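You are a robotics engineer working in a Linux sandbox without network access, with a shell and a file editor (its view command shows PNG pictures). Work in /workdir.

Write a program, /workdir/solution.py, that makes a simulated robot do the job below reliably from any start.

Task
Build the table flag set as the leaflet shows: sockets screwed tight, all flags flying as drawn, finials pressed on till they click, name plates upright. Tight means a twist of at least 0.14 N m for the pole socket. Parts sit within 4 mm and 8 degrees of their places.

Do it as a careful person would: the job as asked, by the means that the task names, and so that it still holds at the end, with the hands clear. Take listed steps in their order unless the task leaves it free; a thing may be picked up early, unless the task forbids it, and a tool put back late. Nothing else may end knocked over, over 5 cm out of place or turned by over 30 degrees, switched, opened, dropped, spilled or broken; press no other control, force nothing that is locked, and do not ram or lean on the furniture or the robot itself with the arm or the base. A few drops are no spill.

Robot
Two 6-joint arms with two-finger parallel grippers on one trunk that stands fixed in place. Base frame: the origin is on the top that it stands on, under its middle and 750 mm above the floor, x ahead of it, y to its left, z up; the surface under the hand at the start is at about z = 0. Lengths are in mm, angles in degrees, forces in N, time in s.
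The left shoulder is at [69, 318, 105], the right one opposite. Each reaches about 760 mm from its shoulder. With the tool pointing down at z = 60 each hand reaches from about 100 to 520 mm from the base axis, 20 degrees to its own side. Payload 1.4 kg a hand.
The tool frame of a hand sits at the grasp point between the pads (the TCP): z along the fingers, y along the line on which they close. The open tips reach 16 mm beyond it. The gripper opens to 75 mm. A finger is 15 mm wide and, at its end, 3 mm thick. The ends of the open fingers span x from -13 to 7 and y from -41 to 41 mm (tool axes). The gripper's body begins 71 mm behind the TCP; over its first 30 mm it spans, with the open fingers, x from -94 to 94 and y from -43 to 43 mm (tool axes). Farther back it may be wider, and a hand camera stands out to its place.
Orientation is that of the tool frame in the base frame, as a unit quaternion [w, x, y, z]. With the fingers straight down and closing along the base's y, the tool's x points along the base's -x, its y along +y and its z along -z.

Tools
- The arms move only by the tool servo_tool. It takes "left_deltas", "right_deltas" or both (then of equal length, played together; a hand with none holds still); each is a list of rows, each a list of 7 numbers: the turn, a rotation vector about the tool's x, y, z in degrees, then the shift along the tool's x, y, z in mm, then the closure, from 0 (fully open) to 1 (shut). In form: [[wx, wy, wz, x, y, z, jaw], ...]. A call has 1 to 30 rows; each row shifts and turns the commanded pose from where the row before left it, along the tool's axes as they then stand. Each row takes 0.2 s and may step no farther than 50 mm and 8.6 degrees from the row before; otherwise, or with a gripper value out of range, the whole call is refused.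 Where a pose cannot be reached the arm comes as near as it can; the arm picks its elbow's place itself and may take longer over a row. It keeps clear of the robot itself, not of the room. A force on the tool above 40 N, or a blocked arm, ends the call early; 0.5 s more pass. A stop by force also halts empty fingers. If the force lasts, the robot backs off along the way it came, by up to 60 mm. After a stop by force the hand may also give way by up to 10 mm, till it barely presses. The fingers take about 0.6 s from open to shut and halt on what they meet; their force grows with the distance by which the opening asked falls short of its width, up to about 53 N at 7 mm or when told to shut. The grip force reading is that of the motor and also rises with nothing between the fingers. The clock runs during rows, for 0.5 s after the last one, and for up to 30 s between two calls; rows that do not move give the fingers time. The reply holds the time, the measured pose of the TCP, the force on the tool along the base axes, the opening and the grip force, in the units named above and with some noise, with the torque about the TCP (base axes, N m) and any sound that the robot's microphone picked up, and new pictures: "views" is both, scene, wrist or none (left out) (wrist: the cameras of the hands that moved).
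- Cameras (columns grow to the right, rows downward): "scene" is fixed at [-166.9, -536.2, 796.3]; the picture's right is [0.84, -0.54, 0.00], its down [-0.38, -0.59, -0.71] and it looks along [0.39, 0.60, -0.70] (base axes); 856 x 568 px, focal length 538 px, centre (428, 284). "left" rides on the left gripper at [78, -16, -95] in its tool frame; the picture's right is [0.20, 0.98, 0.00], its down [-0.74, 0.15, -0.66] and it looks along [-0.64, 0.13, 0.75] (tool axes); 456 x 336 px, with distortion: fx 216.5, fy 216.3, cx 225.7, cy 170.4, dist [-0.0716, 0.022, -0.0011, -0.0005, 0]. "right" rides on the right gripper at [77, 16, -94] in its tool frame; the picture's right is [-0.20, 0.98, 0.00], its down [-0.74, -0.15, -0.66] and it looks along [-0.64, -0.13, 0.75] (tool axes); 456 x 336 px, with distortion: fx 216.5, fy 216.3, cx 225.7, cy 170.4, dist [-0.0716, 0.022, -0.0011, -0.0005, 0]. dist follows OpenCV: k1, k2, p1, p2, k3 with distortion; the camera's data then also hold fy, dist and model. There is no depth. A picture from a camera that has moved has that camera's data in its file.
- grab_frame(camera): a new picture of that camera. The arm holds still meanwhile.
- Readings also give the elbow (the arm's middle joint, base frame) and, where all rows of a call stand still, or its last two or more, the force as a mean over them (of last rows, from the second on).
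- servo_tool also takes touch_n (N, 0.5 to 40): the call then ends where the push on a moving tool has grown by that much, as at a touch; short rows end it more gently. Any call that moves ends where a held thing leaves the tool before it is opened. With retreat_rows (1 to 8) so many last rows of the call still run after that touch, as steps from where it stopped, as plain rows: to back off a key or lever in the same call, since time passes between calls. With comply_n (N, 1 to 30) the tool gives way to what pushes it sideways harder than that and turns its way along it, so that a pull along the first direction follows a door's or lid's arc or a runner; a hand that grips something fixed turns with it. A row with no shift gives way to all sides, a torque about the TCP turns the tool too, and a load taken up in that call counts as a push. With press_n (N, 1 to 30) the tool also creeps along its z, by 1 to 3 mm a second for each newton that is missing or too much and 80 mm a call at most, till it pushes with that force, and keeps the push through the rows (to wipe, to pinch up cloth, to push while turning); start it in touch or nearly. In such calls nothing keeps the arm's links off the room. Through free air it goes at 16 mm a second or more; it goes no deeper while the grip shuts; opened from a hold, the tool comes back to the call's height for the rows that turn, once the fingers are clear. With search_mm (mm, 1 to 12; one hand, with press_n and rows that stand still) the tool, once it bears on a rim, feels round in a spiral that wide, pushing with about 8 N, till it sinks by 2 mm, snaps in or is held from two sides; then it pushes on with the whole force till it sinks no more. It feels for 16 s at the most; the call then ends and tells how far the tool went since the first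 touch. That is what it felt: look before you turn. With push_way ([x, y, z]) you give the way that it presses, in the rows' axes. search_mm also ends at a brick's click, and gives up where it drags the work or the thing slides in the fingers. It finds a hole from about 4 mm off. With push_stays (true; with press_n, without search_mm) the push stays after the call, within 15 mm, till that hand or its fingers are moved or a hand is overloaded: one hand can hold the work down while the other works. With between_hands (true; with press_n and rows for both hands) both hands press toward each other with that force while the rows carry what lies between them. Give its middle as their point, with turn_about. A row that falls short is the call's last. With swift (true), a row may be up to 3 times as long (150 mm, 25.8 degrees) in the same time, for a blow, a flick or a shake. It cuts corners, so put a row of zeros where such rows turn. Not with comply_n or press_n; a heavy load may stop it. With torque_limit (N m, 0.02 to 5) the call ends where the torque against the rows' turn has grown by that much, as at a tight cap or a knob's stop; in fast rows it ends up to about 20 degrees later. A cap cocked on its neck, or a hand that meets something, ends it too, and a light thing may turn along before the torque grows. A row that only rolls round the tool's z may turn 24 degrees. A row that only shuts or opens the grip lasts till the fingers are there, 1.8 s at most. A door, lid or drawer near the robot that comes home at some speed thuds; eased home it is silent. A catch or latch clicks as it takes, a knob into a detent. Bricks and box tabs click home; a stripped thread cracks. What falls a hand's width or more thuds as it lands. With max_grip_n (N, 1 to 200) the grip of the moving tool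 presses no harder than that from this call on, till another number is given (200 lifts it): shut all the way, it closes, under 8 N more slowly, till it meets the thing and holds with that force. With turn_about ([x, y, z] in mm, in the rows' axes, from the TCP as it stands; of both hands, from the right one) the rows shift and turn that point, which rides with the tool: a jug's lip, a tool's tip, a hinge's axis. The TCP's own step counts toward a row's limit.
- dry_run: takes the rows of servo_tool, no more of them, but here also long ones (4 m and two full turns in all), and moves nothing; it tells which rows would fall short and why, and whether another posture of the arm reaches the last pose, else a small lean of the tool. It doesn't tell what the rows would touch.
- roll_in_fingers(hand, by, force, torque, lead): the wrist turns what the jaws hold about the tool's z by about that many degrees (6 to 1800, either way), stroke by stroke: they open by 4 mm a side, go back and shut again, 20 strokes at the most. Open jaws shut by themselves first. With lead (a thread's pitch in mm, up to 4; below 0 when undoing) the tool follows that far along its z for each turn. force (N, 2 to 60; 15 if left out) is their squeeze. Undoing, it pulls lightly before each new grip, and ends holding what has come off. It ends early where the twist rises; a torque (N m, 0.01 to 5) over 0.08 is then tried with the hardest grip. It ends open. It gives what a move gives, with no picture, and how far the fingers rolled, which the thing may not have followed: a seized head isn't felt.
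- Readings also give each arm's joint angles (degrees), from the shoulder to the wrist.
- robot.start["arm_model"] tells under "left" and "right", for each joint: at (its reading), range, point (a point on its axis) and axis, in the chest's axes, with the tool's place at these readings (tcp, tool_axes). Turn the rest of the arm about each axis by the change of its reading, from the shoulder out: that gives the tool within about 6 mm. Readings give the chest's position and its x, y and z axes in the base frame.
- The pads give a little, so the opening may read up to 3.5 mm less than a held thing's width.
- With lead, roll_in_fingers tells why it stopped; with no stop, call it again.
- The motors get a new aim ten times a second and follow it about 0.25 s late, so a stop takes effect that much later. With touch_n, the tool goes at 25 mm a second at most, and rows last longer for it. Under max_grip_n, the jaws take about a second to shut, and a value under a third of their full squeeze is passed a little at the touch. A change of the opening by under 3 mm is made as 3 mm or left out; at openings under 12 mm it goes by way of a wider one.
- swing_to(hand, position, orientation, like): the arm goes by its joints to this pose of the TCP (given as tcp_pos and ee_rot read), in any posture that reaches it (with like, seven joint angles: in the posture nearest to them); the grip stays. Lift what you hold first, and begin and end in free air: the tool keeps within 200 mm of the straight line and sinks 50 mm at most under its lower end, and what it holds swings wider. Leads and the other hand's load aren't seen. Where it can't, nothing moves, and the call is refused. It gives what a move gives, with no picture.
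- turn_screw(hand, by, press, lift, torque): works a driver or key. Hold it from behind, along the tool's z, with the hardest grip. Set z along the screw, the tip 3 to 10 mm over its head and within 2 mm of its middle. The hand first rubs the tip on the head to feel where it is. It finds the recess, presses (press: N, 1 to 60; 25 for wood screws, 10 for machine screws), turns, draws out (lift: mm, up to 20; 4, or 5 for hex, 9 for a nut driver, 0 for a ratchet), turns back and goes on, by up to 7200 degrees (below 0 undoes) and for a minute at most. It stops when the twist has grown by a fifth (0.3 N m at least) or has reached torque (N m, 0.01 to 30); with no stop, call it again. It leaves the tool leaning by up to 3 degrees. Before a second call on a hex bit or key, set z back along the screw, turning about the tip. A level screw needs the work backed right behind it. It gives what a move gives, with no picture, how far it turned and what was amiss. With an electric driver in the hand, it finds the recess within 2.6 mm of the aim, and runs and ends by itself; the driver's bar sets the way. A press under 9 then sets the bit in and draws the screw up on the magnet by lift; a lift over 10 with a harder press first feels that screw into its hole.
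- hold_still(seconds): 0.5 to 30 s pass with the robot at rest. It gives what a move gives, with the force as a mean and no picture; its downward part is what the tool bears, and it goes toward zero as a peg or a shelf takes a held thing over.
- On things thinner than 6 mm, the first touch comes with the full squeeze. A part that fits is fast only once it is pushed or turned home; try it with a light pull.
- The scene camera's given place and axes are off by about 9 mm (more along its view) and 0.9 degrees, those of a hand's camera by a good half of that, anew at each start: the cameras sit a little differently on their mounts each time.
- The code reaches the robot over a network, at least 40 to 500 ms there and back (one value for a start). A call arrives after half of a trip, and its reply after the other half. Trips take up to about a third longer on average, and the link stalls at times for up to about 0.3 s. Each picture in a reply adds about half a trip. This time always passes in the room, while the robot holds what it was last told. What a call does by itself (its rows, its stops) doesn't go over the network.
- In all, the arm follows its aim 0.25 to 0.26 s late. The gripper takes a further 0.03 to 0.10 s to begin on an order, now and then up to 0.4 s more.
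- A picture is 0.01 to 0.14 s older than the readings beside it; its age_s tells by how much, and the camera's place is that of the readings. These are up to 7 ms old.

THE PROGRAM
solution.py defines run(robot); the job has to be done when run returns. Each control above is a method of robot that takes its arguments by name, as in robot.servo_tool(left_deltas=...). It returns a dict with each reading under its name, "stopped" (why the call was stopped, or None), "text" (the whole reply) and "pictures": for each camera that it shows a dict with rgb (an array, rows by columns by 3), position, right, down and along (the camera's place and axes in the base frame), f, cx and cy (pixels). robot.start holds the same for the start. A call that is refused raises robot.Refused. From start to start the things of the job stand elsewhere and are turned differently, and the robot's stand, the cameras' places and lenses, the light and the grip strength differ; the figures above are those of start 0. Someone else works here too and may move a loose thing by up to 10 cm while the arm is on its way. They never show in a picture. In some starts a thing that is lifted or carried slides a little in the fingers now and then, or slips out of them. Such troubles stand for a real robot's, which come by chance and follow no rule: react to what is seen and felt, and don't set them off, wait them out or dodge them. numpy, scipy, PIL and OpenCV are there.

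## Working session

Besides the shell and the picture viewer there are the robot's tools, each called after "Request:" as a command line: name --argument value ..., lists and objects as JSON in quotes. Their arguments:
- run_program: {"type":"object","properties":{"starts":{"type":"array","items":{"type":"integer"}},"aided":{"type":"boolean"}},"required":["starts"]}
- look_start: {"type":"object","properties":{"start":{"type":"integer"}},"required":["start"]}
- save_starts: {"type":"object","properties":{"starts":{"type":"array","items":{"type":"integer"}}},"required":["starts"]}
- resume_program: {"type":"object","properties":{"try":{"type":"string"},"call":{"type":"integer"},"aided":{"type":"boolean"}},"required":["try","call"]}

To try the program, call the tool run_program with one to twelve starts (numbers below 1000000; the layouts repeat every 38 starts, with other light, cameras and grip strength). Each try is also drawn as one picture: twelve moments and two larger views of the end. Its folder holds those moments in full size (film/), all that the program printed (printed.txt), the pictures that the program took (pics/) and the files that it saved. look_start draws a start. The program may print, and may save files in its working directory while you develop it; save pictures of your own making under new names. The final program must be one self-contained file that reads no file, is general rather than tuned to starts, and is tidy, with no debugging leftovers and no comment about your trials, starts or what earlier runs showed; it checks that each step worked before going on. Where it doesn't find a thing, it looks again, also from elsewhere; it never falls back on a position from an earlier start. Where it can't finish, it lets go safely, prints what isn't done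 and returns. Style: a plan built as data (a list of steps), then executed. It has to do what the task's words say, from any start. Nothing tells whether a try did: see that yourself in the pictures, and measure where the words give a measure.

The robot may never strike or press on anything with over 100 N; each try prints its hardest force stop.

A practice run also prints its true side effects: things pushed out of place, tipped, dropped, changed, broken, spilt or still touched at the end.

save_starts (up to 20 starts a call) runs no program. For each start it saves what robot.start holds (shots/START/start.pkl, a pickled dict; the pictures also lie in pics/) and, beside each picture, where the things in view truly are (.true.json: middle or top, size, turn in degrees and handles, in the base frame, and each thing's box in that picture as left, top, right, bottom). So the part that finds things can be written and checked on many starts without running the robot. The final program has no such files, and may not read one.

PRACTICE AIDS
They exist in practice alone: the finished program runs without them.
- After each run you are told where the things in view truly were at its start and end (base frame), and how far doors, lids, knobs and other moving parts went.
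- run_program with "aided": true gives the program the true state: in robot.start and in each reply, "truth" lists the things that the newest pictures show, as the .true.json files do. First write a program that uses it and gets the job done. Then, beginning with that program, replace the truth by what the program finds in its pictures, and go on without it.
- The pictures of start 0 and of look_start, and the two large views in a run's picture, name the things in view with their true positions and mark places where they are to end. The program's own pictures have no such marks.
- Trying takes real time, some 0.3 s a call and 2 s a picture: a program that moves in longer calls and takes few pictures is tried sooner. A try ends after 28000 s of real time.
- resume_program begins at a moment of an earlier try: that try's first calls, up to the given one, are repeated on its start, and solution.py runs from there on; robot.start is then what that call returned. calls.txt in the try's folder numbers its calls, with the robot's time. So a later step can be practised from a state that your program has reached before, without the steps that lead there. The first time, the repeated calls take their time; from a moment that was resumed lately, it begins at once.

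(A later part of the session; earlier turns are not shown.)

```bash
cd /workdir; cat src/i_cell.py; sed -n 1,110p src/d_vision.py
```

```text
# ---------------------------------------------------------------- the work cell

# Joint angles of the left arm; the right arm takes them mirrored.
PARKED = (30, -25, 85, 70, 0, 0)
SURVEY = ((42, -41, 109, 82, 9, 39), (63, -22, 107, 71, -5, 91), (2, -12, 104, 81, -37, 80), (-57, -21, 107, 74, -23, 103),
          (-35, 22, 62, 62, 15, 35), (-35, -25, 105, 75, 0, -15), (-66, 34, 34, 76, -41, -102), (-50, 1, 121, -13, -29, -101),
          (-62, -3, 92, 60, -6, -100), (-56, -33, 105, 79, -2, -93), (0, -35, 105, 80, 0, 0), (5, 5, 80, 66, -8, -30),
          (9, -11, 102, 80, 34, -104), (70, -16, 111, 72, 46, -97))
MAST = obstacle("mast", [Solid([(x + dx, y, z) for x, z in ((0, 0), (0, 80), (-330, 620)) for dx in (-45, 45) for y in (-45, 45)])])
FEET = [obstacle("arm foot", [box((-40, 40), (-102, 102), (0, 20))], shift(60, 300 * side)) for side in SIDES.values()]
UNSEEN = obstacle("room not yet seen", [box((215, 600), (130, 900), (0, 185)), box((140, 600), (-900, 900), (0, 120)),
                                     Solid([(x, y, z) for y in (-500, 600) for x, z in ((455, 0), (540, 330), (800, 0), (800, 330))])])


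def mirrored(posture, side):
    return np.array(posture, float) * (side, 1, 1, 1, side, side)


class Cell:
    """Both arms and what is known to stand around them."""

    def __init__(self, robot):
        self.robot = robot
        self.arms = [Arm(robot, name) for name in SIDES]
        self.things = [MAST, *FEET, UNSEEN]
        self.busy, self.views, self.bare = None, [], None
        self.zones = []  # room that the arms keep out of for the time being
        self.mounted = {}  # the parts that are on the base, by their kind and place
        self.lost, self.troubles = set(), 0  # the things that seem to have moved; the troubles of the step at hand
        self.rng = np.random.default_rng(1)

    def other(self, arm):
        return self.arms[1 - self.arms.index(arm)]

    def space(self, arm, hand=None, skip=(), beside=None):
        """The arm's room once the other arm is parked, unless that one is busy where it is, or is taken to be in the posture beside."""
        other = self.other(arm)
        things = [thing for thing in self.things + self.zones if thing not in (*skip, *arm.load(), *other.load())]
        if beside is None:
            beside = other.joints if other is self.busy else mirrored(PARKED, other.side)
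        return Space(arm, things, other, beside, arm.hand(max(arm.width, arm.opening)) if hand is None else hand, skip)

    def free_arms(self):
        return [arm for arm in self.arms if arm.held is None]

    def holder(self, thing):
        return next((arm for arm in self.arms if arm.held is thing), None)

    def all(self, *kinds):
        return [thing for thing in self.things if thing.kind in kinds]

    @property
    def base(self):
        return self.all(BASE)[0]

    def loose(self, *kinds):
        """The parts of these kinds that are not yet on the base."""
        return [thing for thing in self.all(*kinds) if thing not in self.mounted.values()]

    def others(self, *but):
        return [thing for thing in self.things if thing not in but and thing is not UNSEEN]

    def park(self, arm):
        posture = mirrored(PARKED, arm.side)
        if np.abs(arm.joints - posture).max() > 7:
            self.take_route(arm, self.space(arm, beside=self.other(arm).joints), posture)

    def go(self, arm, posture, opening=None):
        """Takes an arm to a posture through free air; the fingers go to the opening on the way."""
        if self.other(arm) is not self.busy:
            self.park(self.other(arm))
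        space = self.space(arm, None if opening is None else arm.hand(max(opening, arm.width)))
        self.take_route(arm, space, posture, opening)

    def take_route(self, arm, space, posture, opening=None):
        """Moves an arm by a free way. One that has lost its aim gets into the open first; where it won't follow, the way is planned anew."""
        for _ in range(6):
            if space.clearance(arm.joints)[0] > 8:
                arm.renew_aim(200)
            stops = space.route(arm.joints, posture)
            if stops is None:
                break
            if arm.stale == np.inf:
                line = np.linspace(arm.joints, stops[0], 30)
                stops = [line[np.r_[space.clearance(line[:-1]) > 11, True].argmax()]]
            arm.opening = arm.opening if opening is None else opening
            if arm.travel(stops) and np.allclose(stops[-1], posture):
                return
        raise Trouble(f"the {arm.name} arm finds no free way")

    def rise(self, arm):
        """Takes an arm straight up out of whatever stands round it, before anything has been seen."""
        start = arm.tool
        outward = np.cross(unit((start[:3, 3] - arm.build.root[:3, 3]) * (1, 1, 0)), UP)
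        tools = np.array([nudge(start, np.r_[(z - start[2, 3]) * UP, outward * np.interp(z, (start[2, 3], 145, 250), (0, 3, 36))])
                          for z in np.linspace(start[2, 3], 250, 9)[1:]])
        path = arm.solve(tools)
        arm.opening = OPENING
        arm.follow(path[np.isfinite(path).all(1)])
        arm.renew_aim()

    def calibrate(self):
        """Looks round with both hands, finds how the arms truly stand, and gives the points of the room that were matched."""
        for arm in self.arms:
            self.rise(arm)
        views = []
        for arm in self.arms:
            own = []
            for posture in SURVEY:
                self.go(arm, mirrored(posture, arm.side))
                own.append(arm.look())
            arm.build = Build(arm.side, find_mount(arm.side, own))
            for view in own:
                arm.place_view(view)
            views += own
        builds, points, miss = fit_builds([arm.build for arm in self.arms], views)
        print(f"arms calibrated on {len(points)} points, {miss:.2f} pixels off")
        for arm, build in zip(self.arms, builds):
            arm.build = build
            arm.gains = table_gains([arm.place_view(view) for view in views if view.side == arm.side])
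        self.views = views
        self.change_frame(np.eye(4))
        return points

    def change_frame(self, change, things=()):
        for arm in self.arms:
            arm.build.root = change @ arm.build.root
            for view in self.views:
                if view.side == arm.side:
                    arm.place_view(view)
        for thing in things:
            thing.pose = change @ thing.pose

    def sight_lines(self, eyes, point, skip=()):
        """Which of the eyes have a free line of sight to the point."""
        free, pieces = np.ones(len(eyes), bool), [piece for thing in self.others(*skip) for piece in thing.pieces()]
        if self.busy:
            pieces += gripper_pieces(self.busy.tool, self.busy.width)
            balls = np.concatenate([self.busy.body(self.busy.joints), moved_balls(self.busy.tool, gripper_balls(self.busy.side, 0)[2 * len(FINGER_BALLS):])])
            for share in np.linspace(0.2, 1, 9):
                free &= (length((point + share * (eyes - point))[:, None] - balls[:, :3]) > balls[:, 3] + 12).all(1)
        for solid, T in pieces:
            start = carry(inverse(T), [point])[0]
            if solid.distance(start) > 1:
                free &= solid.entry(start, carry(inverse(T), eyes) - start) > 1
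        return free

    def look_at(self, point, distance, skip=(), apart_from=(), square_to=None, elevation=55, rate=None):
        """A picture of a point from about that distance, from another side than some views, or square to one.

        rate(arm, postures) gives further costs."""
        choices = []
        for arm in [arm for arm in self.arms if arm is not self.busy]:
            count = 6000 if rate else 1500
            swing = np.degrees(np.arctan2(*(point - arm.build.root[:3, 3])[1::-1]))
            pitch, tip, roll, out, across, farther = self.rng.uniform((75, -65, -110, -75, -25, 0.85), (205, 65, 110, -35, 25, 1.5), (count, 6)).T
            tools = turn(Z, swing) @ turn(Y, pitch) @ turn(X, tip) @ turn(Z, roll)
            eye = arm.build.camera[:3, 3]
            ways = unit(np.column_stack([out, across * 0.6, np.full(count, 45.0)]) + (45, 0, 0) - eye)
            rays = np.einsum("nij,nj->ni", tools[:, :3, :3], ways)
            eyes = point - rays * distance * farther[:, None]
            tools[:, :3, 3] = eyes - tools[:, :3, :3] @ eye
            postures = arm.solve(tools)
            costs = (np.abs(postures - arm.joints).max(1) / 60 + 3 * np.abs(farther - 1)
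                     + np.abs(np.degrees(np.arcsin(-rays[:, 2])) - elevation) / 25)
            for view in apart_from:
                costs += 4 * ramp(rays @ unit(point - view.camera[:3, 3]), 0.6, 1)
            if square_to is not None:
                costs += 6 * (rays @ unit(point - square_to.camera[:3, 3])) ** 2
            good = np.flatnonzero((arm.leeway(postures) > 3) & self.sight_lines(eyes, point, skip))
            if rate and len(good):
                costs[good] += rate(arm, postures[good])
            good = cheap_first(good, costs[good], 250)[0]
            if len(good):
                good = good[self.space(arm, None if arm.held else arm.hand(OPENING)).clearance(postures[good]) > TRAVEL_MARGIN]
            choices += [(costs[k], arm, postures[k]) for k in good[:2]]
        for _, arm, posture in sorted(choices, key=lambda choice: choice[0]):
            try:
                self.go(arm, posture, None if arm.held else OPENING)
                return arm.look()
            except Trouble as trouble:
                print(trouble)
        raise Unseen("no camera gets to see the place")


def table_gains(views):
    """The factors that make the table top neutral grey in one camera's pictures."""
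    spots = np.column_stack(grid(np.arange(110, 450, 12), np.arange(-600, 600, 12), [0]))
    colours = np.concatenate([sample(view.rgb, pixels[None])[0] for view in views
                              for pixels in [to_pixels(carry(inverse(view.camera), spots))]]).astype(float)
    colours = colours[(colours.min(1) > 70) & (colours[:, 2] > 0.78 * colours[:, 0])]
    return 150 / np.median(colours, 0)


# ---------------------------------------------------------------- pictures

FOCAL, CENTRE, FRAME = 240.0, np.array([279.5, 205.5]), (560, 412)


def straighten(picture):
    """A hand camera's picture without its distortion, and which of its pixels are real."""
    lens = np.array([[picture["f"], 0, picture["cx"]], [0, picture.get("fy", picture["f"]), picture["cy"]], [0, 0, 1]])
    ideal = np.array([[FOCAL, 0, CENTRE[0]], [0, FOCAL, CENTRE[1]], [0, 0, 1]])
    u, v = cv2.initUndistortRectifyMap(lens, np.array(picture.get("dist", [0.0] * 5)), None, ideal, FRAME, cv2.CV_32FC1)
    rgb = np.ascontiguousarray(picture["rgb"])
    real = (u > 1) & (u < rgb.shape[1] - 2) & (v > 1) & (v < rgb.shape[0] - 2)
    return cv2.remap(rgb, u, v, cv2.INTER_CUBIC, borderMode=cv2.BORDER_REPLICATE), real


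def sample(image, pixels):
    """The image's values at pixels (rows x columns x 2), 0 outside it."""
    return cv2.remap(image, pixels.astype(np.float32), None, cv2.INTER_LINEAR)


def to_pixels(points):
    return np.where(points[..., 2:] > 15, points[..., :2] / np.maximum(points[..., 2:], 15) * FOCAL + CENTRE, -9)


def to_rays(pixels):
    return np.concatenate([(pixels - CENTRE) / FOCAL, np.ones(pixels.shape[:-1] + (1,))], -1)


class View:
    """A picture with the camera's pose and the pieces of the robot that may hide things in it."""
    sway = 0.6  # how far the camera may be from its place

    def __init__(self, picture):
        self.rgb, self.real = straighten(picture)

    def place(self, tool, camera, gains):
        self.tool, self.camera, self.gains, self.maps = tool, camera, np.float32(gains), {}
        self.covers = gripper_pieces(tool, self.width)
        self.open = np.uint8(255) * self.open_area(2)

    def moved(self, change, sway):
        """The same view with the camera moved, and known to be within sway of there."""
        other = copy.copy(self)
        other.tool, other.camera, other.sway = change @ self.tool, change @ self.camera, sway
        other.covers = [(solid, change @ T) for solid, T in self.covers]
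        return other

    def without(self, things):
        """The same view, with no say about the pixels that these things explain."""
        other = copy.copy(self)
        other.open = np.uint8(255) * self.open_area(1, [piece for thing in things for piece in thing.pieces()]) & self.open
        return other

    def behind(self, arm):
        """The same view, with the other arm's hand in it."""
        other = copy.copy(self)
        other.covers = self.covers + gripper_pieces(arm.tool, arm.width)
        other.open = np.uint8(255) * other.open_area(2)
        return other

    def votes(self, colour, pixels):
        """For each pixel a vote from -1 to 1 on the colour, and how much say it has."""
        if colour not in self.maps:
            self.maps[colour] = np.uint8(255 * likeness(self.rgb * self.gains, colour))
        say = sample(self.open, pixels) / np.float32(255)
        return (sample(self.maps[colour], pixels) / np.float32(127.5) - 1) * say, say

    def pixels(self, points):
        return to_pixels(carry(inverse(self.camera), points))

    def shows(self, points):
        """The share of the points that lie in the open part of the picture."""
        return sample(self.open, self.pixels(points)[None]).mean() / 255

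    def paint(self, canvas, solid, T, value=1, corner=(0, 0)):
        """Fills the piece's shape in a canvas whose first pixel is the picture's pixel corner."""
        corners = carry(inverse(self.camera) @ T, solid.corners)
        if corners[:, 2].max() > 25:
            flat = to_pixels(corners if corners[:, 2].min() >= 20 else clip_near(corners)) - corner
            cv2.fillConvexPoly(canvas, cv2.convexHull(np.round(flat * 8).astype(np.int32)), value, shift=3)

    def open_area(self, margin, blockers=()):
        """The pixels that show the room, at least margin from the robot and the blockers."""
        hidden = (~self.real).astype(np.uint8)
        for solid, T in self.covers + list(blockers):
            self.paint(hidden, solid, T)
        return cv2.dilate(hidden, np.ones((2 * margin + 1,) * 2, np.uint8)) == 0

    def depth(self, rays, blockers=()):
        """The depth at which each ray meets the robot or one of the blockers, given as (solid, pose)."""
        nearest = np.full(rays.shape[:-1], np.inf)
        ways = unit(rays.reshape(-1, 3))
        for solid, T in self.covers + list(blockers):
            eye = inverse(T) @ self.camera
            towards = (solid.middle - eye[:3, 3]) @ eye[:3, :3]
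            if (ways @ towards).max() > np.sqrt(max(towards @ towards - solid.radius ** 2, 0)) - 1e-6 or length(towards) < solid.radius:
                nearest = np.minimum(nearest, solid.entry(eye[:3, 3], rays @ eye[:3, :3].T))
        return nearest


@dataclass
class Outline:
    """Points on a thing's outline in one view, and the picture's edges that lie across each."""
    points: np.ndarray
    pixels: np.ndarray
    normals: np.ndarray
    piece: np.ndarray
    edges: np.ndarray = None
```

```bash
cd /workdir; cat ed.py; cat > e13.py <<'EOF'
from ed import *
sub('h_search','''            for spot in colour_spots([view.without([thing for thing in found if thing.score > SURE]) for view in group], colour, height, 0.6 * reach, low, high)[:most]:
''','''            spots = colour_spots([view.without([thing for thing in found if thing.score > SURE]) for view in group], colour, height, 0.6 * reach, low, high)
            for spot in [spot for spot in spots if all(other.distance([(*spot[:2], 5)])[0] > 0 for other in others if other.kind is LEADS)][:most]:
''')
sub('k_stock','''look_again(cell, checked[-1], extra[-1:])''','''look_again(cell, checked[-1], extra[-1:] + best_views(cell.views, checked[-1], 20, 2))''')
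EOF
python e13.py; grep -n "def distance" -A8 src/b_shapes.py; python t71.py 2>&1 | tail -14
```

```text
def sub(f,a,b):
    p='/workdir/src/'+f+'.py'; s=open(p).read(); assert s.count(a)==1,(f,s.count(a),a); open(p,'w').write(s.replace(a,b))
def between(f,a,b,new):
    """replace from the start of a up to (not including) b"""
    p='/workdir/src/'+f+'.py'; s=open(p).read(); assert s.count(a)==1,(f,s.count(a),a); i=s.index(a); j=s.index(b,i+1) if b else len(s); open(p,'w').write(s[:i]+new+s[j:])
16:    def distance(self, points):
17-        """The distance of points from the piece, a little short near its edges; below 0 inside."""
18-        return (points @ self.planes[:, :3].T + self.planes[:, 3]).max(-1)
19-
20-    def entry(self, eye, rays):
21-        """How far along each ray the piece begins; infinite where the ray misses it."""
22-        rate = rays @ self.planes[:, :3].T
23-        reach = -(self.planes[:, :3] @ eye + self.planes[:, 3]) / np.where(np.abs(rate) < 1e-9, 1e-9, rate)
24-        first, last = np.where(rate < 0, reach, 0).max(-1), np.where(rate < 0, np.inf, reach).min(-1)
--
105:    def distance(self, points):
106-        local = carry(inverse(self.pose), points)
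107-        return np.min([solid.distance(local) for solid in self.kind.solids], 0)
108-
109-
110-def obstacle(name, solids, at=np.eye(4)):
111-    return Thing(Kind(name, solids), at)
112-
113-
38
28 [(array([ 414., -312.,   26.]), 17, 0.18)] 2.0
29 [] 0.7
30 [(array([ 443., -288.,    4.]), 94, 0.04)] 2.6
32 [(array([ 436., -279.,   12.]), 96, 0.06)] 2.1
34 [(array([ 422., -303.,   27.]), 11, 0.17)] 2.9
36 [(array([ 422., -301.,   27.]), 9, 0.21)] 3.3
39 [(array([ 420., -306.,   37.]), 5, 0.18)] 3.6
45 [345.3 341.4] [(array([363., 315.,  22.]), 102, 0.76), (array([395., 364.,  22.]), 90, 0.62), (array([282., 479.,  14.]), 101, 0.59)]
{(253.0, 313.0, 16.0, 86), (429.0, 298.0, 16.0, 86), (462.0, 416.0, 8.0, 122)}
28 [(array([427., 293.,  15.]), 89, 0.7), (array([250., 311.,  17.]), 84, 0.61), (array([358., 312.,  17.]), 98, 0.13)] 0.8
32 [(array([427., 293.,  16.]), 86, 0.79), (array([250., 311.,  17.]), 84, 0.56), (array([394., 363.,  22.]), 100, 0.1)] 1.2
36 [(array([427., 293.,  16.]), 88, 0.76), (array([250., 311.,  17.]), 84, 0.66), (array([363., 318.,  19.]), 87, 0.07)] 1.5
45 [(array([426., 293.,  17.]), 87, 0.72), (array([250., 311.,  17.]), 86, 0.67), (array([450., 410.,  14.]), 32, 0.28)] 2.5
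```

```bash
cd /workdir; cat src/l_handling.py
```

```text
# ---------------------------------------------------------------- finding a part again

def look_round(cell, point, distance, count, views=(), **options):
    """The given views of a point and so many more, each from another side."""
    views = list(views)
    for _ in range(count):
        views.append(cell.look_at(point, distance, apart_from=views, **options))
    return views


def alike(one, other, kind):
    """Whether two poses of a kind of thing are about the same."""
    axis = [kind.middle, kind.middle + (0, 0, 15), kind.middle + (15 * (kind.size[X] > kind.size[Y] + 1), 0, 0)]
    return length(carry(one, axis) - carry(other, axis)).max() < 6


def carrier(cell, thing):
    """The board that a thing stands or lies on, if any."""
    feet = carry(thing.pose, thing.kind.corners)
    return next((board for board in cell.all(POLE_BOARD, FLAG_BOARD) if board is not thing and board.distance(feet).min() < 3), None)


def locate(cell, thing):
    """Finds a thing afresh from near, and gives the views. If it is not where it was, the hands look ever farther round."""
    kind, others, board = thing.kind, cell.others(thing), carrier(cell, thing)
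    for _ in range(3):
        spot, views, reach = thing.middle(), [], 10 + 0.4 * kind.size.max()
        for count in (2, 1, 1):
            views = look_round(cell, spot, 150 + 0.4 * kind.size.max(), count, views, skip=[thing])
            known = fit_thing(kind, thing.pose, views, others)
            racked = kind in (POLE, *PLATES) and known.support > 0.6
            found = [known] + ([] if racked else search(kind, views, spot - reach, spot + reach, others))
            if not any(seen.support > 0.75 for seen in found):
                found += second_opinions(max(found, key=Thing.merit), views, others)
            best = max(found, key=lambda seen: seen.merit() + 0.06 * (seen is known))
            print(f"    {kind.name} scores {best.score:.2f} {best.support:.2f} (known {known.score:.2f} {known.support:.2f}), {length(best.middle() - spot):.1f} mm from where it was, lean {lean(best.pose):.0f}")
            if best.score < 0.2 or best.support > 0.7 and (len(views) > 2 or best.score > SURE and alike(best.pose, thing.pose, kind)):
                break
        if (best.score > 0.6 * SURE and kind.colours or best.support > 0.6) and length(best.middle() - spot) < 2 * reach:
            reversed_pole = kind is POLE and best.pose[:3, Z] @ thing.pose[:3, Z] < -0.5  # its ends look all but alike
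            thing.pose, thing.score = best.pose @ (shift(z=kind.size[Z] + 3.4) @ turn(X, 180) if reversed_pole else np.eye(4)), best.score
            if kind is FLAGS[0]:
                thing.pose = stars_up(thing, [view.without(cell.all(*FLAGS[1:])) for view in views])
            return views
        print(f"the {kind.name} is not where it was")
        if board and not kind.colours:
            find_again(cell, board)
            board = None
            continue
        cell.views = look_round(cell, spot, 290, 2)
        found = search(kind, cell.views + views, spot - 170, spot + 170, others)
        if not found or found[0].score < 0.6 * SURE:
            cell.things = others
            try:
                found = find_for_sure(cell, kind, 1, *TABLE)
            finally:
                cell.things = others + [thing]
        thing.pose, cell.views = found[0].pose, []
    raise Trouble(f"the {kind.name} doesn't show clearly")


def move_along(cell, stand, to):
    """Sets the base or a board to a new pose, with all that is on it."""
    change = twist(untwist(to @ inverse(stand.pose)))
    load = cell.mounted.values() if stand is cell.base else [thing for thing in cell.loose(*PARTS) if carrier(cell, thing) is stand]
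    for thing in (stand, *load):
        thing.pose = change @ thing.pose


def find_again(cell, stand):
    """Looks for the base or a board that has been moved; a board is taken to have turned the least that its outline allows."""
    known = stand.pose
    try:
        locate(cell, stand)
    finally:
        found, stand.pose = stand.pose, known
    half_turn = 180 * (stand is not cell.base and abs(wrap(heading(found) - heading(known))) > 90)
    move_along(cell, stand, found @ turn(Z, half_turn))


def sight_stand(cell, stand, views, point):
    """The base or a board as the views show it near a point."""
    def fitted(aside):
        return fit_thing(stand.kind, shift(*stand.pose[:2, 3]) @ turn(Z, heading(stand.pose)) @ shift(*aside), views, cell.others(stand),
                         (3, 3, 0.8, 0.15, 0.15, 0.6), (6, 4, 3, 2), carry(inverse(stand.pose), [point])[0])

    seen = fitted((0, 0))
    if seen.support < 0.75:
        other = max(map(fitted, ((-7, 0), (7, 0), (-15, 0), (15, 0), (0, -7), (0, 7))), key=lambda seen: np.nan_to_num(seen.support))
        seen = other if other.support > seen.support + 0.1 else seen
    print(f"    {stand.kind.name} seen {seen.score:.2f} {seen.support:.2f}", carry(seen.pose @ inverse(stand.pose), [point])[0] - point, offset(seen.pose, stand.pose)[3:])
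    return seen


def confirm(cell, thing, view, views):
    """Checks in a new view that a thing is still where the older views showed it, and refines its pose."""
    slack, others = (1.5, 1.5, 1.5, 3, 3, 3), cell.others(thing)
    seen = fit_thing(thing.kind, thing.pose, [view], others, slack, (4, 3, 2))
    before = thing.pose
    if seen.support < (0.3 if cell.troubles else 0.42) and seen.score < 0.8 * min(thing.score, SURE):
        raise Trouble(f"the {thing.kind.name} has moved ({seen.score:.2f} {seen.support:.2f})")
    thing.pose = fit_thing(thing.kind, thing.pose, [view, *views], others, slack, (3, 2, 2)).pose
    print(f"    confirmed {seen.score:.2f} {seen.support:.2f}", offset(thing.pose, before))


# ---------------------------------------------------------------- taking and setting down

def gripping(arm):
    return max(arm.grips.width - (4.5 if arm.grips.width > 6 else 2.6), 0.25) < arm.width < arm.grips.width + 2.5


def check_grip(arm):
    """Looks how the held thing sits between the pads, and gives the picture."""
    view, thing = arm.look().moved(np.eye(4), 0.05), arm.held
    if arm.width < min(arm.grips.width / 5, 1.5):
        arm.held, thing.pose = None, shift(z=12 - thing.middle()[Z]) @ thing.pose
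        raise Trouble(f"the {thing.kind.name} is not between the fingers")
    if thing.kind is not POLE:  # the camera looks along a pole, and can't tell how it leans
        fit_grasp(arm, [view])
    return view


def likely_turns(kind, start, views, angles):
    """The two turns of a pose about its own z, well apart, that go best with the colours in the views."""
    poses = start @ turn(Z, angles)
    scores = agreement(kind, poses, views)
    return [poses[scores.argmax()], poses[np.where(np.abs(wrap(angles - angles[scores.argmax()])) > 14, scores, -9).argmax()]]


def fit_grasp(arm, views):
    """Sets the held thing to where the views show it, and tells how well they do."""
    kind, before, rolls = arm.held.kind, inverse(arm.grasp), arm.grips.rolls
    frame = turn(Y, -np.degrees(np.arctan2(before[X, Z], before[Z, Z])))  # y along the closing line, z along the part
    pivot = carry(arm.grasp, [(-2, 0, 7)])[0] * (not rolls, not rolls, 1)
    views = [view.moved(frame @ inverse(arm.tool), view.sway) for view in views]

    def fitted(start, prior, loose=1.0, aside=np.zeros(6)):
        slack = np.array((1.2 * loose, 0.4, 1.2 * loose, 1, 2.5 * loose, 5 if rolls else 1))
        start = nudge(start @ shift(*pivot), aside) @ shift(*-pivot)
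        return fit_outline(kind.drawn, start, views, slack, reaches=(4, 3, 2, 2), prior=prior, pivot=pivot)

    starts = [frame @ before]
    if rolls:
        starts += likely_turns(kind, starts[0], views, np.arange(-60, 61, 3))
    prior = frame @ inverse(arm.taken)
    fits = [fitted(start, prior @ turn(Z, rolls * heading(inverse(prior) @ start))) for start in starts]
    best = max(fits, key=lambda fit: fit.support * ramp(fit.count, 0, fits[0].count + 1) + 0.03 * (fit is fits[0]))
    start = best.pose
    if best.support < 0.75:
        slides = np.concatenate([np.column_stack(grid((-4, 0, 4), [0], (-8, -4, 0, 4, 8), [0], (-10, 0, 10), [0])),
                                 np.column_stack(grid((-3, 3), [0], (-3, 3), [0], range(30, 331, 25), [0]))])
        slid = max((fitted(start, None, 2, slide) for slide in slides), key=lambda fit: fit.support * min(fit.count / max(best.count, 1), 1))
        if slid.support > best.support + 0.12:
            print(f"the {kind.name} has slid in the fingers ({best.support:.2f})")
            best, arm.taken = slid, inverse(slid.pose) @ frame
    print(f"    in hand: width {arm.width:.1f} support {best.support:.2f} n {best.count}", offset(best.pose @ shift(*pivot), frame @ before @ shift(*pivot)), best.spread)
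    arm.grasp = twist(untwist(inverse(best.pose) @ frame))
    arm.held.pose = arm.tool @ inverse(arm.grasp)
    return best.support


def side_views(cell, arm, earlier):
    """Pictures of the held part's foot from the other hand, placed by where they show this hand.

    One is enough if the last of the earlier views looks at the foot from the side, too."""
    part, views = arm.held, []
    foot, hand = part.pose[:3, 3], gripper_pieces(arm.tool, arm.width)
    solids = [Solid(carry(T, solid.corners), solid.colour) for solid, T in hand + [(solid, part.pose) for solid in part.kind.drawn]]
    slanting = earlier[-1].shows([foot - 10 * UP]) > 0.5 and unit(earlier[-1].camera[:3, 3] - foot)[Z] < 0.8
    cell.busy = arm
    try:
        for _ in range(3):
            view = cell.look_at(foot, 165, skip=[part], square_to=(earlier + views)[-1], elevation=25)
            fit = fit_outline(solids, best_shift(solids, np.eye(4), [view], 10), [view], (3, 3, 3, 0.05, 0.05, 0.05), reaches=(4, 3, 2), pivot=foot)
            print(f"    side view {fit.support:.2f} n {fit.count}", fit.pose[:3, 3], "way", unit(view.camera[:3, 3] - foot))
            views += [view.moved(inverse(fit.pose), 0.4).behind(arm)] * (fit.support > 0.4)
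            if len(views) + slanting >= 2:
                break
    except Trouble as trouble:
        print(trouble)
    try:
        cell.park(cell.other(arm))
    finally:
        cell.busy = None
    return views


def close_on(arm, thing, grips, grasp):
    """Shuts the fingers on a thing that lies about as planned between them; the pads bring it into their middle."""
    arm.set_opening(0, max_grip_n=grips.force)
    arm.grips = grips
    if not gripping(arm):
        width = arm.width
        arm.set_opening(grips.opening)
        raise Trouble(f"the fingers missed the {thing.kind.name} and shut to {width:.0f} mm")
    arm.held, arm.riders, arm.grasp = thing, {}, grasp @ twist(untwist(inverse(thing.pose @ grasp) @ arm.tool) * (1, 0, 1, 0, 1, 0))
    arm.taken = arm.grasp


def let_go(arm):
    arm.held = None
    arm.set_opening(arm.grips.opening)


def withdraw(arm, by=APPROACH):
    """Draws the hand back along its fingers, as far as its joints allow."""
    tools = arm.tool @ shift(z=np.linspace(0, -by, 9))
    arm.glide(tools[np.cumprod(arm.leeway(arm.solve(tools[1:])) > 0).sum()], 8)


def take_hold(arm, thing, move):
    """Goes the last stretch to a thing, and shuts the fingers on it."""
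    tool = thing.pose @ move.grasp
    arm.glide(tool @ shift(z=-19), 8)
    arm.line_up(tool @ shift(z=-10), tool[:3, Z], 1.1)
    arm.glide(tool @ shift(z=move.grips.press), 4)
    print("    pick miss", offset(arm.tool, tool))
    if length(offset(arm.tool, tool)[3:]) > 2.2 or length(offset(arm.tool, tool)[:3]) > 9:
        raise Trouble(f"the hand doesn't get square to the {thing.kind.name}")
    close_on(arm, thing, move.grips, move.grasp)


def pick(cell, thing, move, views, rise):
    """Takes a thing and lifts it; if its board comes up with it, both are set back."""
    arm, board = move.arm, carrier(cell, thing)
    thing.missed += (thing.pose @ move.grasp,)
    cell.go(arm, arm.solve(thing.pose @ move.grasp @ shift(z=-APPROACH)), move.grips.opening)
    view = arm.look()
    confirm(cell, thing, view, views)
    board_shows = board and sight_stand(cell, board, [view], thing.middle()).support > 0.6
    take_hold(arm, thing, move)
    taken = arm.tool
    arm.glide(shift(z=rise) @ taken, 8)
    view = check_grip(arm)
    if board_shows and sight_stand(cell, board, [view], taken[:3, 3]).support < 0.3:
        arm.glide(taken, 4)
        let_go(arm)
        cell.lost.add(board)
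        raise Trouble(f"the {thing.kind.name} sticks in its {board.kind.name}")
    thing.missed = thing.missed[:-1]


def set_down(cell, move, rise):
    arm = move.arm
    cell.go(arm, arm.solve(shift(z=rise) @ move.goal @ arm.grasp))
    check_grip(arm)
    tool = move.goal @ arm.grasp
    arm.glide(shift(z=14) @ tool, 8)
    arm.line_up(shift(z=5) @ tool, -UP, 1.5, 2)
    arm.glide(tool, 3)
    print("    set down miss", offset(arm.tool, tool))
    thing = arm.held
    let_go(arm)
    thing.pose = move.resting
    withdraw(arm)


# ---------------------------------------------------------------- pushing with a fingertip

POKES = np.array([turn(Z, towards) @ turn(Y, 180 - tilt) @ turn(Z, roll)
                  for towards in range(0, 360, 20) for tilt in (10, 20, 30, 42, 55) for roll in range(0, 360, 30)])
POKE_RISE, SHOVE = 25.0, 45.0


def touching_poses(faces, postures, dip):
    """For each posture of the shut fingers, the tool's poses as their tips touch upright faces, dipped that far below the top.

    A face's frame sits on its top edge, and its y points the way of the push."""
    tips = moved_balls(postures, SHUT_FINGERS)
    sunk = -dip - (tips[..., 2] - tips[..., 3]).min(-1)
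    tips[..., 2] += sunk[:, None]
    dipped = np.sqrt(np.maximum(tips[..., 3] ** 2 - np.maximum(tips[..., 2], 0) ** 2, 0))
    along, ahead = faces[:, :3, X], faces[:, :3, Y]
    reach = np.where(dipped[..., None] > 0, tips[..., :3] @ ahead.T + dipped[..., None], -np.inf).max(1) + 0.6
    middle = np.average(tips[..., :3], 1, np.broadcast_to(dipped[..., None], tips[..., :3].shape)) @ along.T
    return pose(postures[:, None, :3, :3], faces[:, :3, 3] - middle[..., None] * along - reach[..., None] * ahead + sunk[:, None, None] * UP)


def best_poke(space, paths, most):
    """The cost and the posture of the best of these paths of the tool; only the so many that are easiest to reach are looked at."""
    costs = (180 - lean(paths[:, 0])) / 25 + reach_costs(space.arm, paths.reshape(-1, 4, 4), POKE_RISE).reshape(paths.shape[:2]).max(1)
    paths, costs = cheap_first(paths, costs, most)
    for tools in np.swapaxes(paths, 0, 1):
        free = np.isfinite(costs)
        costs[free] += room_costs(space, tools[free], POKE_RISE) / paths.shape[1]
    return (costs.min(), pose(paths[costs.argmin(), 0, :3, :3])) if len(costs) else (np.inf, None)


def poke(arm, tools):
    """Comes down to the first pose of a path, pushes along it, and leaves upward."""
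    arm.glide(tools[0], 6)
    arm.follow(arm.postures(tools[1:]))
    print("    pushed", offset(arm.tool, tools[-1]))
    arm.glide(shift(*(6 * unit(tools[-2, :3, 3] - tools[-1, :3, 3]) + 2 * UP)) @ arm.tool, 4)
    arm.glide(shift(z=POKE_RISE) @ arm.tool, 8)
    withdraw(arm, 22)


def best_shove(cell, errand):
    """An arm, a path of its tool and the way that a lying thing then goes, for a push to where it is easier to take."""
    thing, others, choices = errand.thing, cell.others(errand.thing), []
    body = carry(thing.pose, thing.kind.solids[0].corners)
    middle, top, height = body.mean(0), body[:, Z].max(), np.ptp(body[:, Z])
    points = np.pad(np.concatenate([thing.kind.corners, thing.kind.balls[:, :3]]), ((0, 0), (0, 1)))
    for face in turn(Z, np.arange(0, 360, 20)):
        way = face[:3, Y]
        slides = pose(position=np.outer(np.linspace(0, SHOVE, 8), way))
        gaps = gap_to_things(moved_balls(shift(z=3) @ slides @ thing.pose, points), others)
        if gaps.min() < min(gaps[0], 1) - 0.7:
            continue
        behind, found = ((middle - body) @ way).max(), []
        faces = shift(*middle[:2], top) @ face @ shift(y=np.array([-behind - 4, SHOVE - height / 2]))
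        for dip, arm in itertools.product((height - 3.5, height - 7, height - 10.5), cell.free_arms()):
            if dip > 1.5 and not any(np.isfinite(cost) for cost, *_ in found if dip < height - 4):
                paths = touching_poses(faces, POKES, dip)
                tips = moved_balls(paths, SHUT_FINGERS)
                paths = paths[(gap_to_things(tips, others).min(1) > 1.5) & (gap_to_things(tips[:, 0], [thing]) > 1)]
                found.append((*best_poke(cell.space(arm, work_hand(arm, 0), [thing]), paths, 300), dip, arm) if len(paths) else (np.inf,))
        cost, *best = min(found, key=lambda choice: choice[0], default=(np.inf,))
        if np.isfinite(cost):
            posture, dip, arm = best
            shoved = Thing(thing.kind, slides[-1] @ thing.pose)
            room = min(other.distance(shoved.middle()[None] + 20 * UP)[0] for other in others if other.kind not in (SOCKET, FINIAL))
            cost += min([14] + [costs.min() for *_, costs in holds(cell, errand, shoved)]) - min(room, 70) / 12 + (height - dip) / 4 + cell.rng.random()
            first, last = touching_poses(faces, posture[None], dip)[0]
            choices.append((cost, arm, nudge(first, offset(last, first) * np.r_[0, eased(14)][:, None]), slides[-1]))
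            print("      shove", heading(face, Y), cost, arm.name, dip, room)
    return min(choices, key=lambda choice: choice[0])[1:] if choices else None


def shove(cell, errand, views):
    """Pushes a thing that no hand gets round to where there is more room; tells whether a finger got to it."""
    thing, choice = errand.thing, best_shove(cell, errand)
    if not choice:
        return False
    (arm, tools, slide), before = choice, thing.middle()
    print("    shove", arm.name, before, slide[:3, 3], 180 - lean(tools[0]))
    cell.go(arm, arm.postures(shift(z=POKE_RISE) @ tools[0]), 0)
    confirm(cell, thing, arm.look(), views)
    tools = shift(*thing.middle() - before) @ tools
    arm.line_up(shift(z=14) @ tools[0], -UP, 1.5, 2)
    thing.pose, thing.missed = slide @ thing.pose, ()
    poke(arm, tools)
    return True


# ---------------------------------------------------------------- getting a part into the right grip

@dataclass
class Errand:
    """A thing that is to get to a goal.

    move(arm, grips, grasps, costs) gives the cheapest Move there, or None. rests are the ways to leave the thing
    on the table between two grips, from the last to the first: its pose, and the leans at which it may be let go."""
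    thing: Thing
    grips: tuple
    rise: float
    move: callable
    rests: tuple = ()


LIFT, LOW_LIFT = 35.0, 20.0
LYING_LEANS = (0, -11, 10, -22, 20)


def holds(cell, errand, thing):
    """The ways in which the thing is held or could be taken, as (arm, grips, grasps, costs)."""
    arm = cell.holder(thing)
    if arm:
        return [(arm, arm.grips, arm.grasp[None], np.zeros(1))]
    rise = errand.rise if thing is errand.thing else LIFT
    options = [(arm, grips, *pick_options(cell, arm, thing, grips, rise, [errand.thing])) for arm in cell.arms for grips in errand.grips]
    return [option for option in options if len(option[2])]


def free_spots(cell, thing):
    """Places on the bare table for a thing, far apart, those with most room and nearest to the base first."""
    room = np.min([other.distance(cell.bare + 5 * UP) for other in cell.others(thing)], 0) - min(thing.kind.size.max() / 2, 50)
    worth = np.minimum(room, 55) - 0.06 * length(cell.bare - cell.base.middle()) - 0.12 * np.abs(cell.bare[:, X] - 290)
    worth[room < 10] = -np.inf
    while np.isfinite(worth.max()):
        spot = cell.bare[worth.argmax()]
        worth[length(cell.bare - spot) < 70] = -np.inf
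        yield spot


def resting_moves(cell, thing, options, rest, leans, drop=0.5):
    """Moves that leave a thing on the table in a certain way, at one free spot after the other."""
    is_round = abs(thing.kind.size[X] - thing.kind.size[Y]) < 1
    upright = is_round and lean(rest) < 10
    spins = np.arange(0, 360, 15) if is_round and not upright and cell.holder(thing) else [0]
    for spot in itertools.islice(free_spots(cell, thing), 8):
        for yaws in np.split(np.arange(0, 360, 15), 1 if upright else 4):
            yaw, tilt, spin = grid(yaws, leans, spins)
            goals = shift(*spot) @ turn(Z, yaw) @ turn(Y, tilt) @ rest @ turn(Z, spin)
            goals[:, 2, 3] += drop - carry(goals, thing.kind.corners)[..., 2].min(1)
            free = gap_to_things(moved_balls(shift(z=12) @ goals, thing.kind.balls), cell.others(thing)) > 9
            move = cheapest(cheapest_move(cell, arm, thing, grips, grasps, costs, goals[free], (tilt[free] / 12) ** 2, LIFT)
                            for arm, grips, grasps, costs in options)
            if move:
                move.resting = shift(*spot) @ turn(Z, yaw[np.abs(goals - move.goal).sum((1, 2)).argmin()]) @ rest
                yield move


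def next_move(cell, errand, thing, stops):
    """The first move of a cheap way to the goal with at most so many stops on the table, at the cost of the whole way."""
    options = holds(cell, errand, thing)
    found = [cheapest(errand.move(*option) for option in options)]
    for later, (rest, leans) in enumerate(errand.rests[:stops] if options else ()):
        if any(found):
            break
        for move in itertools.islice(resting_moves(cell, errand.thing, options, rest, leans), 8):
            onward = next_move(cell, errand, Thing(thing.kind, move.resting), later)
            if onward:
                move.cost += onward.cost + 3
                found.append(move)
            if len(found) > (3 if thing is errand.thing else 1):
                break
    return cheapest(found)


def easiest(cell, errands):
    """Of the errands for parts that are all alike, the one whose part is in hand, or else the one that costs least."""
    def cost(errand):
        move = next_move(cell, errand, errand.thing, len(errand.rests))
        return (move.cost if move else 50) + 6 * errand.thing.tries

    errands = [errand for errand in errands if cell.holder(errand.thing)] or errands
    return min(errands, key=cost) if len(errands) > 1 else errands[0]


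def any_grip(arm, grips, grasps, costs):
    """The move of an errand that has no goal but to get the thing into a hand."""
    return Move(costs.min(), arm, grips, grasps[costs.argmin()], np.eye(4)) if len(costs) else None


def best_meeting(cell, giver, errand, away):
    """A posture in which an arm holds out a thing that it carries, and the other arm's move with it, which begins with a shift away."""
    thing, taker, count, found = errand.thing, cell.other(giver), 4000, []
    carried, tools = giver.load()[thing], pose(Rotation.random(count, cell.rng).as_matrix())
    tools[:, :3, 3] = cell.rng.uniform((200, -60, 140), (380, 60, 280), (count, 3)) - tools[:, :3, :3] @ carry(carried, [thing.kind.middle])[0]
    tools, costs = cheap_first(tools, reach_costs(giver, tools, 0) + 2 * giver.side * tools[:, Y, Z] + 2 * cell.rng.random(count), 300)
    for tool, cost in list(zip(*cheap_first(tools, np.where(cell.space(giver).clearance(giver.solve(tools)) > 20, costs, np.inf), 80))):
        for grips in errand.grips:
            space = cell.space(taker, gripper_balls(taker.side, grips.opening), [thing], giver.solve(tool))
            takes = tool @ carried @ np.array([grips.tools, shift(*away) @ grips.tools])
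            free, costs = cheap_first(np.arange(len(grips.tools)), grips.costs + reach_costs(taker, takes[0], 0) + reach_costs(taker, takes[1], 0), 100)
            for some in takes:
                free, costs = cheap_first(free, costs + room_costs(space, some[free], 0), 100)
            move = errand.move(taker, grips, grips.tools[free], cost + costs)
            found += [(giver.solve(tool), move)] * bool(move)
        if len(found) > 20:
            break
    if not found:
        raise Trouble(f"both hands don't get to the {thing.kind.name}")
    return min(found, key=lambda meeting: meeting[1].cost)


def meet(cell, giver, errand, away=(0, 0, 0)):
    """Has the other hand grip a thing that one hand carries; that one is then busy holding it still."""
    thing, (posture, move) = errand.thing, best_meeting(cell, giver, errand, away)
    print("    meet", giver.name, move.cost, move.grips.width, move.grasp[:3, 3])
    cell.go(giver, posture)
    check_grip(giver)
    cell.busy, taker = giver, move.arm
    views = [cell.look_at(thing.middle(), 190, skip=[thing], elevation=35)]
    views.append(cell.look_at(thing.middle(), 190, skip=[thing], apart_from=views, elevation=35))
    cell.go(taker, taker.postures(thing.pose @ move.grasp @ shift(z=-APPROACH)), move.grips.opening)
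    views = [view.behind(giver) for view in views + [taker.look()]]
    seen = max((fit_thing(thing.kind, start, views, cell.others(thing), (5, 5, 5, 4, 4, 4))
                for start in (thing.pose, best_shift(thing.kind.drawn, thing.pose, views, 14))), key=lambda seen: seen.score)
    print(f"    offered {seen.score:.2f} {seen.support:.2f}", offset(seen.pose, thing.pose))
    if not seen.support > 0.5:
        raise Trouble(f"the {thing.kind.name} is not where the {giver.name} hand holds it out")
    thing.pose = seen.pose
    take_hold(taker, thing, move)


def hand_over(cell, giver):
    """Of two hands that grip the same load, has the busy one let go and leave."""
    let_go(giver)
    withdraw(giver, 50)
    cell.busy = cell.other(giver)
    cell.park(giver)
    cell.busy = None
    check_grip(cell.other(giver))


def fetch(cell, kind, errand_for, k):
    """Gets a part of a kind into a hand, if need be by way of the table, so that it can go to place k; gives that move."""
    for arm in cell.arms:
        if arm.held is not None and arm.held.kind is not kind:
            put_away(cell, arm)
    errand = easiest(cell, [errand_for(cell, thing, k) for thing in cell.loose(kind)])
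    thing = errand.thing
    thing.tries += 1
    helps = 0
    for _ in range(12):
        holder = cell.holder(thing)
        if not holder:
            views = locate(cell, thing)
            thing.pose = squared_up(thing.pose) if kind in (SOCKET, FINIAL, POLE) else thing.pose
        move = next_move(cell, errand, thing, len(errand.rests))
        if (not move or len(thing.missed) > 1) and not holder and helps < 5 and (kind in (SOCKET, FINIAL) or lean(thing.pose) > 45):
            helps += 1
            if shove(cell, errand, views) or lay_down_pole(cell, thing):
                continue
        if not move:
            raise Trouble(f"no way is found to move the {kind.name}")
        print(f"    move: {move.arm.name} cost {move.cost:.1f} w {move.grips.width} grasp at", move.grasp[:3, 3], f"tilt {180 - lean(move.grasp):.0f} goal", move.goal[:3, 3], f"lean {lean(move.goal):.0f}")
        if not holder:
            pick(cell, thing, move, views, errand.rise)
        elif move.resting is None:
            return move
        else:
            set_down(cell, move, LIFT)
    raise Trouble(f"the {kind.name} can't be got into a fit grip")


def put_away(cell, arm):
    """Leaves what a hand holds on the table."""
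    options = [(arm, arm.grips, arm.grasp[None], np.zeros(1))]
    for drop, rest in itertools.product((0.5, 5, 12), arm.held.kind.rests[:0:-1] if arm.held.kind is POLE else arm.held.kind.rests[::-1]):
        for move in resting_moves(cell, arm.held, options, rest, LYING_LEANS, drop):
            return set_down(cell, move, LIFT)
    raise Trouble(f"there is no place to leave the {arm.held.kind.name}")
```

```bash
cd /workdir; python t72.py 2>&1 | tail -22; cat > t73.py <<'EOF'
from vv import *
from off import load as ld
cell=ld('040_start68',86); V=cell.views
print([(t.kind.name,t.middle().round().tolist(),round(t.score,2)) for t in cell.things if t.kind in (*FLAGS,LEADS,FLAG_BOARD,BASE)])
T=Thing(FLAGS[1],shift(362,-258,8)@turn(Z,79))
ims=[]
for k,v in enumerate(V):
    if v.shows(carry(T.pose,[(45,0,30)]))>.5:
        p=v.pixels(carry(T.pose,[(45,0,30)]))[0].astype(int)
        im=np.pad(v.rgb,((90,90),(90,90),(0,0)))[p[1]:p[1]+180,p[0]:p[0]+180].copy()[::-1,::-1].copy()
        cv2.putText(im,str(k),(3,14),0,.5,(255,255,0),1); ims.append(im)
while len(ims)%6: ims.append(ims[0]*0)
cv2.imwrite('v/a.png',np.vstack([np.hstack(ims[i:i+6]) for i in range(0,len(ims),6)])[...,::-1])
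EOF
python t73.py
```

```text
48
[(array([ 369., -219.,   36.]), 1, 0.24)]
[(array([ 369., -219.,   36.]), 1, 0.28)] 0.6732794424669098 [45, 38, 30, 39, 36, 29, 41, 31, 37]
[0.59, 0.11, -0.06, -0.26, -0.19, 0.06, 0.28, 0.05, 0.08]
45 [[22.0, 34.0, 69.0], [33.0, 39.0, 67.0], [27.0, 42.0, 81.0]] [[1. 1. 1.]] 0.44
38 [[75.0, 68.0, 81.0], [65.0, 64.0, 81.0], [49.0, 55.0, 83.0]] [[-1.  -0.7  0.9]] 0.05
30 [[132.0, 122.0, 118.0], [193.0, 200.0, 194.0], [70.0, 77.0, 101.0]] [[-1.  -1.  -0.1]] 0.11
39 [[79.0, 66.0, 63.0], [56.0, 49.0, 53.0], [87.0, 89.0, 104.0]] [[-1. -1. -1.]] 0.24
36 [[66.0, 58.0, 59.0], [80.0, 72.0, 72.0], [65.0, 58.0, 62.0]] [[-1. -1. -0.]] 0.18
29 [[0.0, 0.0, 0.0], [17.0, 19.0, 33.0], [0.0, 0.0, 0.0]] [[-0. -0. -0.]] 0.47
41 [[0.0, 0.0, 0.0], [14.0, 22.0, 44.0], [0.0, 0.0, 0.0]] [[-0.  1. -0.]] 0.68
31 [[74.0, 66.0, 81.0], [84.0, 82.0, 100.0], [58.0, 61.0, 90.0]] [[-1.  -1.   0.6]] 0.09
37 [[33.0, 29.0, 46.0], [19.0, 24.0, 44.0], [30.0, 30.0, 56.0]] [[0.6 1.  1. ]] 0.45
((0.22, 0.25, 0.34, 0.37), (0.38, 0.44, 998, 999), (25, 45, 998, 999))
[[519.879643698788, -171.14265462932462, 11.0], [514.9629770321212, -520.2259879626553, 11.0], [519.879643698788, -313.72598796265686, 11.0]] [[[525.0, -176.0, 11.0]], [[515.0, -515.0, 11.0]], [[348.0, -201.0, 11.0]], [[520.0, -181.0, 11.0]], [[608.0, 55.0, 11.0]]]
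[[500.2129770321213, -166.225987962658, 34.0], [500.2129770321213, -544.8093212959884, 34.0], [500.2129770321213, -343.22598796265663, 34.0]] [[[456.0, -137.0, 34.0]], [[515.0, -545.0, 34.0]], [[367.0, -191.0, 34.0]], [[495.0, -166.0, 34.0]], [[579.0, 55.0, 34.0]]]
[('tray of leads', [571.0, -358.0, 4.0], 0.0), ('base', [274.0, 114.0, 17.0], 0.72), ('Chinese flag', [320.0, -217.0, 37.0], 0.63), ('German flag', [432.0, -278.0, 12.0], 0.55), ('flag board', [329.0, -245.0, 16.0], 0.82)]
```

View /workdir/v/a.png

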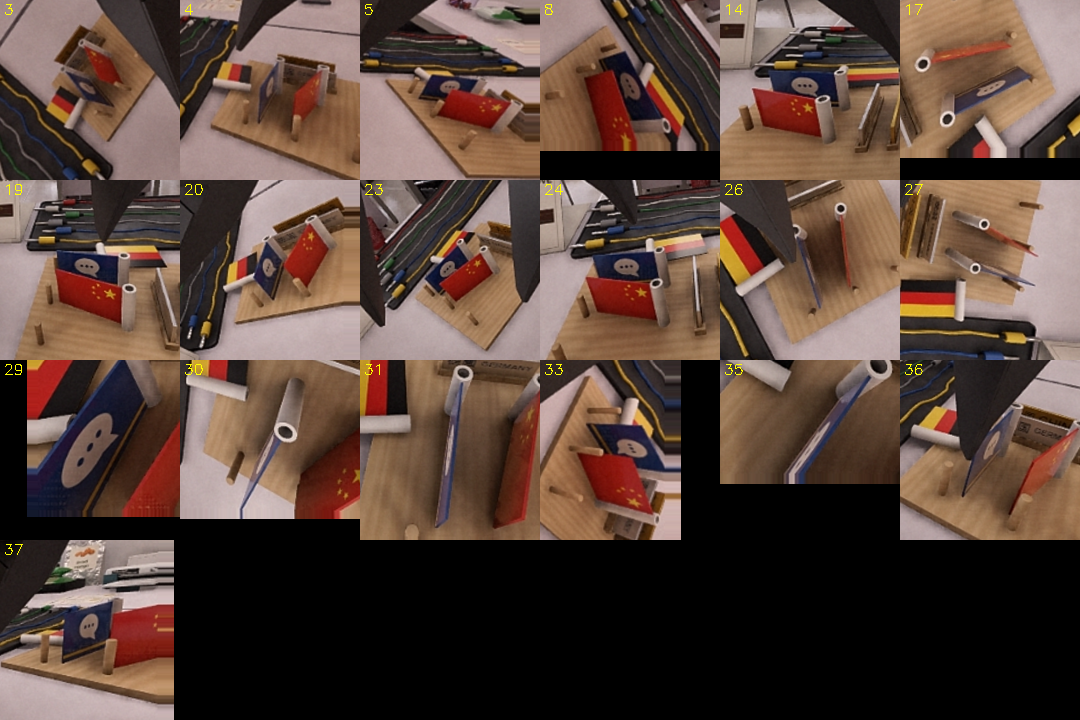

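```bash
cd /workdir; cat > e14.py <<'EOF'
from ed import *
sub('h_search','''            spots = colour_spots([view.without([thing for thing in found if thing.score > SURE]) for view in group], colour, height, 0.6 * reach, low, high)
            for spot in [spot for spot in spots if all(other.distance([(*spot[:2], 5)])[0] > 0 for other in others if other.kind is LEADS)][:most]:
''','''            known = [thing for thing in found if thing.score > SURE] + [other for other in others if other.kind is LEADS]
            for spot in colour_spots([view.without(known) for view in group], colour, height, 0.6 * reach, low, high)[:most]:
''')
sub('h_search','''def best_views(views, point, radius, count):
    """Views that show much of a ball round a point, from near and from different sides."""
''','''def best_views(views, point, radius, count, face=None):
    """Views that show much of a ball round a point, from near and from different sides; of a flat thing, those that show its face."""
''')
sub('h_search','''    least = 0.2 * worth.max()
''','''    worth *= 1 if face is None else 0.1 + ramp(np.abs(unit(ways) @ face), 0.15, 0.5)
    least = 0.2 * worth.max()
''')
sub('h_search','''                found.append(right_way_round(best, near, others))
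''','''                if kind in FLAGS:
                    near = best_views(views, best.middle(), 0.3 * reach, 9, best.pose[:3, Y]) or near
                    best = fit_thing(kind, best.pose, near, others)
                found.append(right_way_round(best, near, others))
''')
EOF
python e14.py; python t71.py 2>&1 | tail -14
```

```text
38
28 [(array([ 437., -295.,   14.]), 61, 0.27)] 1.9
29 [] 0.6
30 [(array([ 429., -292.,    3.]), 65, 0.28)] 2.5
32 [(array([ 433., -293.,    8.]), 78, 0.17)] 2.2
34 [(array([ 433., -293.,    8.]), 78, 0.17)] 3.1
36 [(array([ 433., -295.,    8.]), 80, 0.08)] 3.5
39 [(array([ 435., -278.,   11.]), 96, 0.06)] 3.8
45 [345.3 341.4] [(array([363., 315.,  22.]), 102, 0.76), (array([395., 364.,  22.]), 90, 0.62), (array([282., 479.,  14.]), 101, 0.59)]
{(253.0, 313.0, 16.0, 86), (429.0, 298.0, 16.0, 86), (462.0, 416.0, 8.0, 122)}
28 [(array([427., 293.,  15.]), 89, 0.7), (array([250., 311.,  17.]), 84, 0.61), (array([358., 312.,  17.]), 98, 0.13)] 0.9
32 [(array([427., 293.,  16.]), 86, 0.79), (array([250., 311.,  17.]), 84, 0.56), (array([394., 363.,  22.]), 100, 0.1)] 1.2
36 [(array([427., 293.,  16.]), 88, 0.76), (array([250., 311.,  17.]), 84, 0.66), (array([363., 318.,  19.]), 87, 0.07)] 1.5
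45 [(array([426., 293.,  17.]), 87, 0.72), (array([250., 311.,  17.]), 86, 0.67), (array([450., 410.,  14.]), 32, 0.28)] 2.5
```

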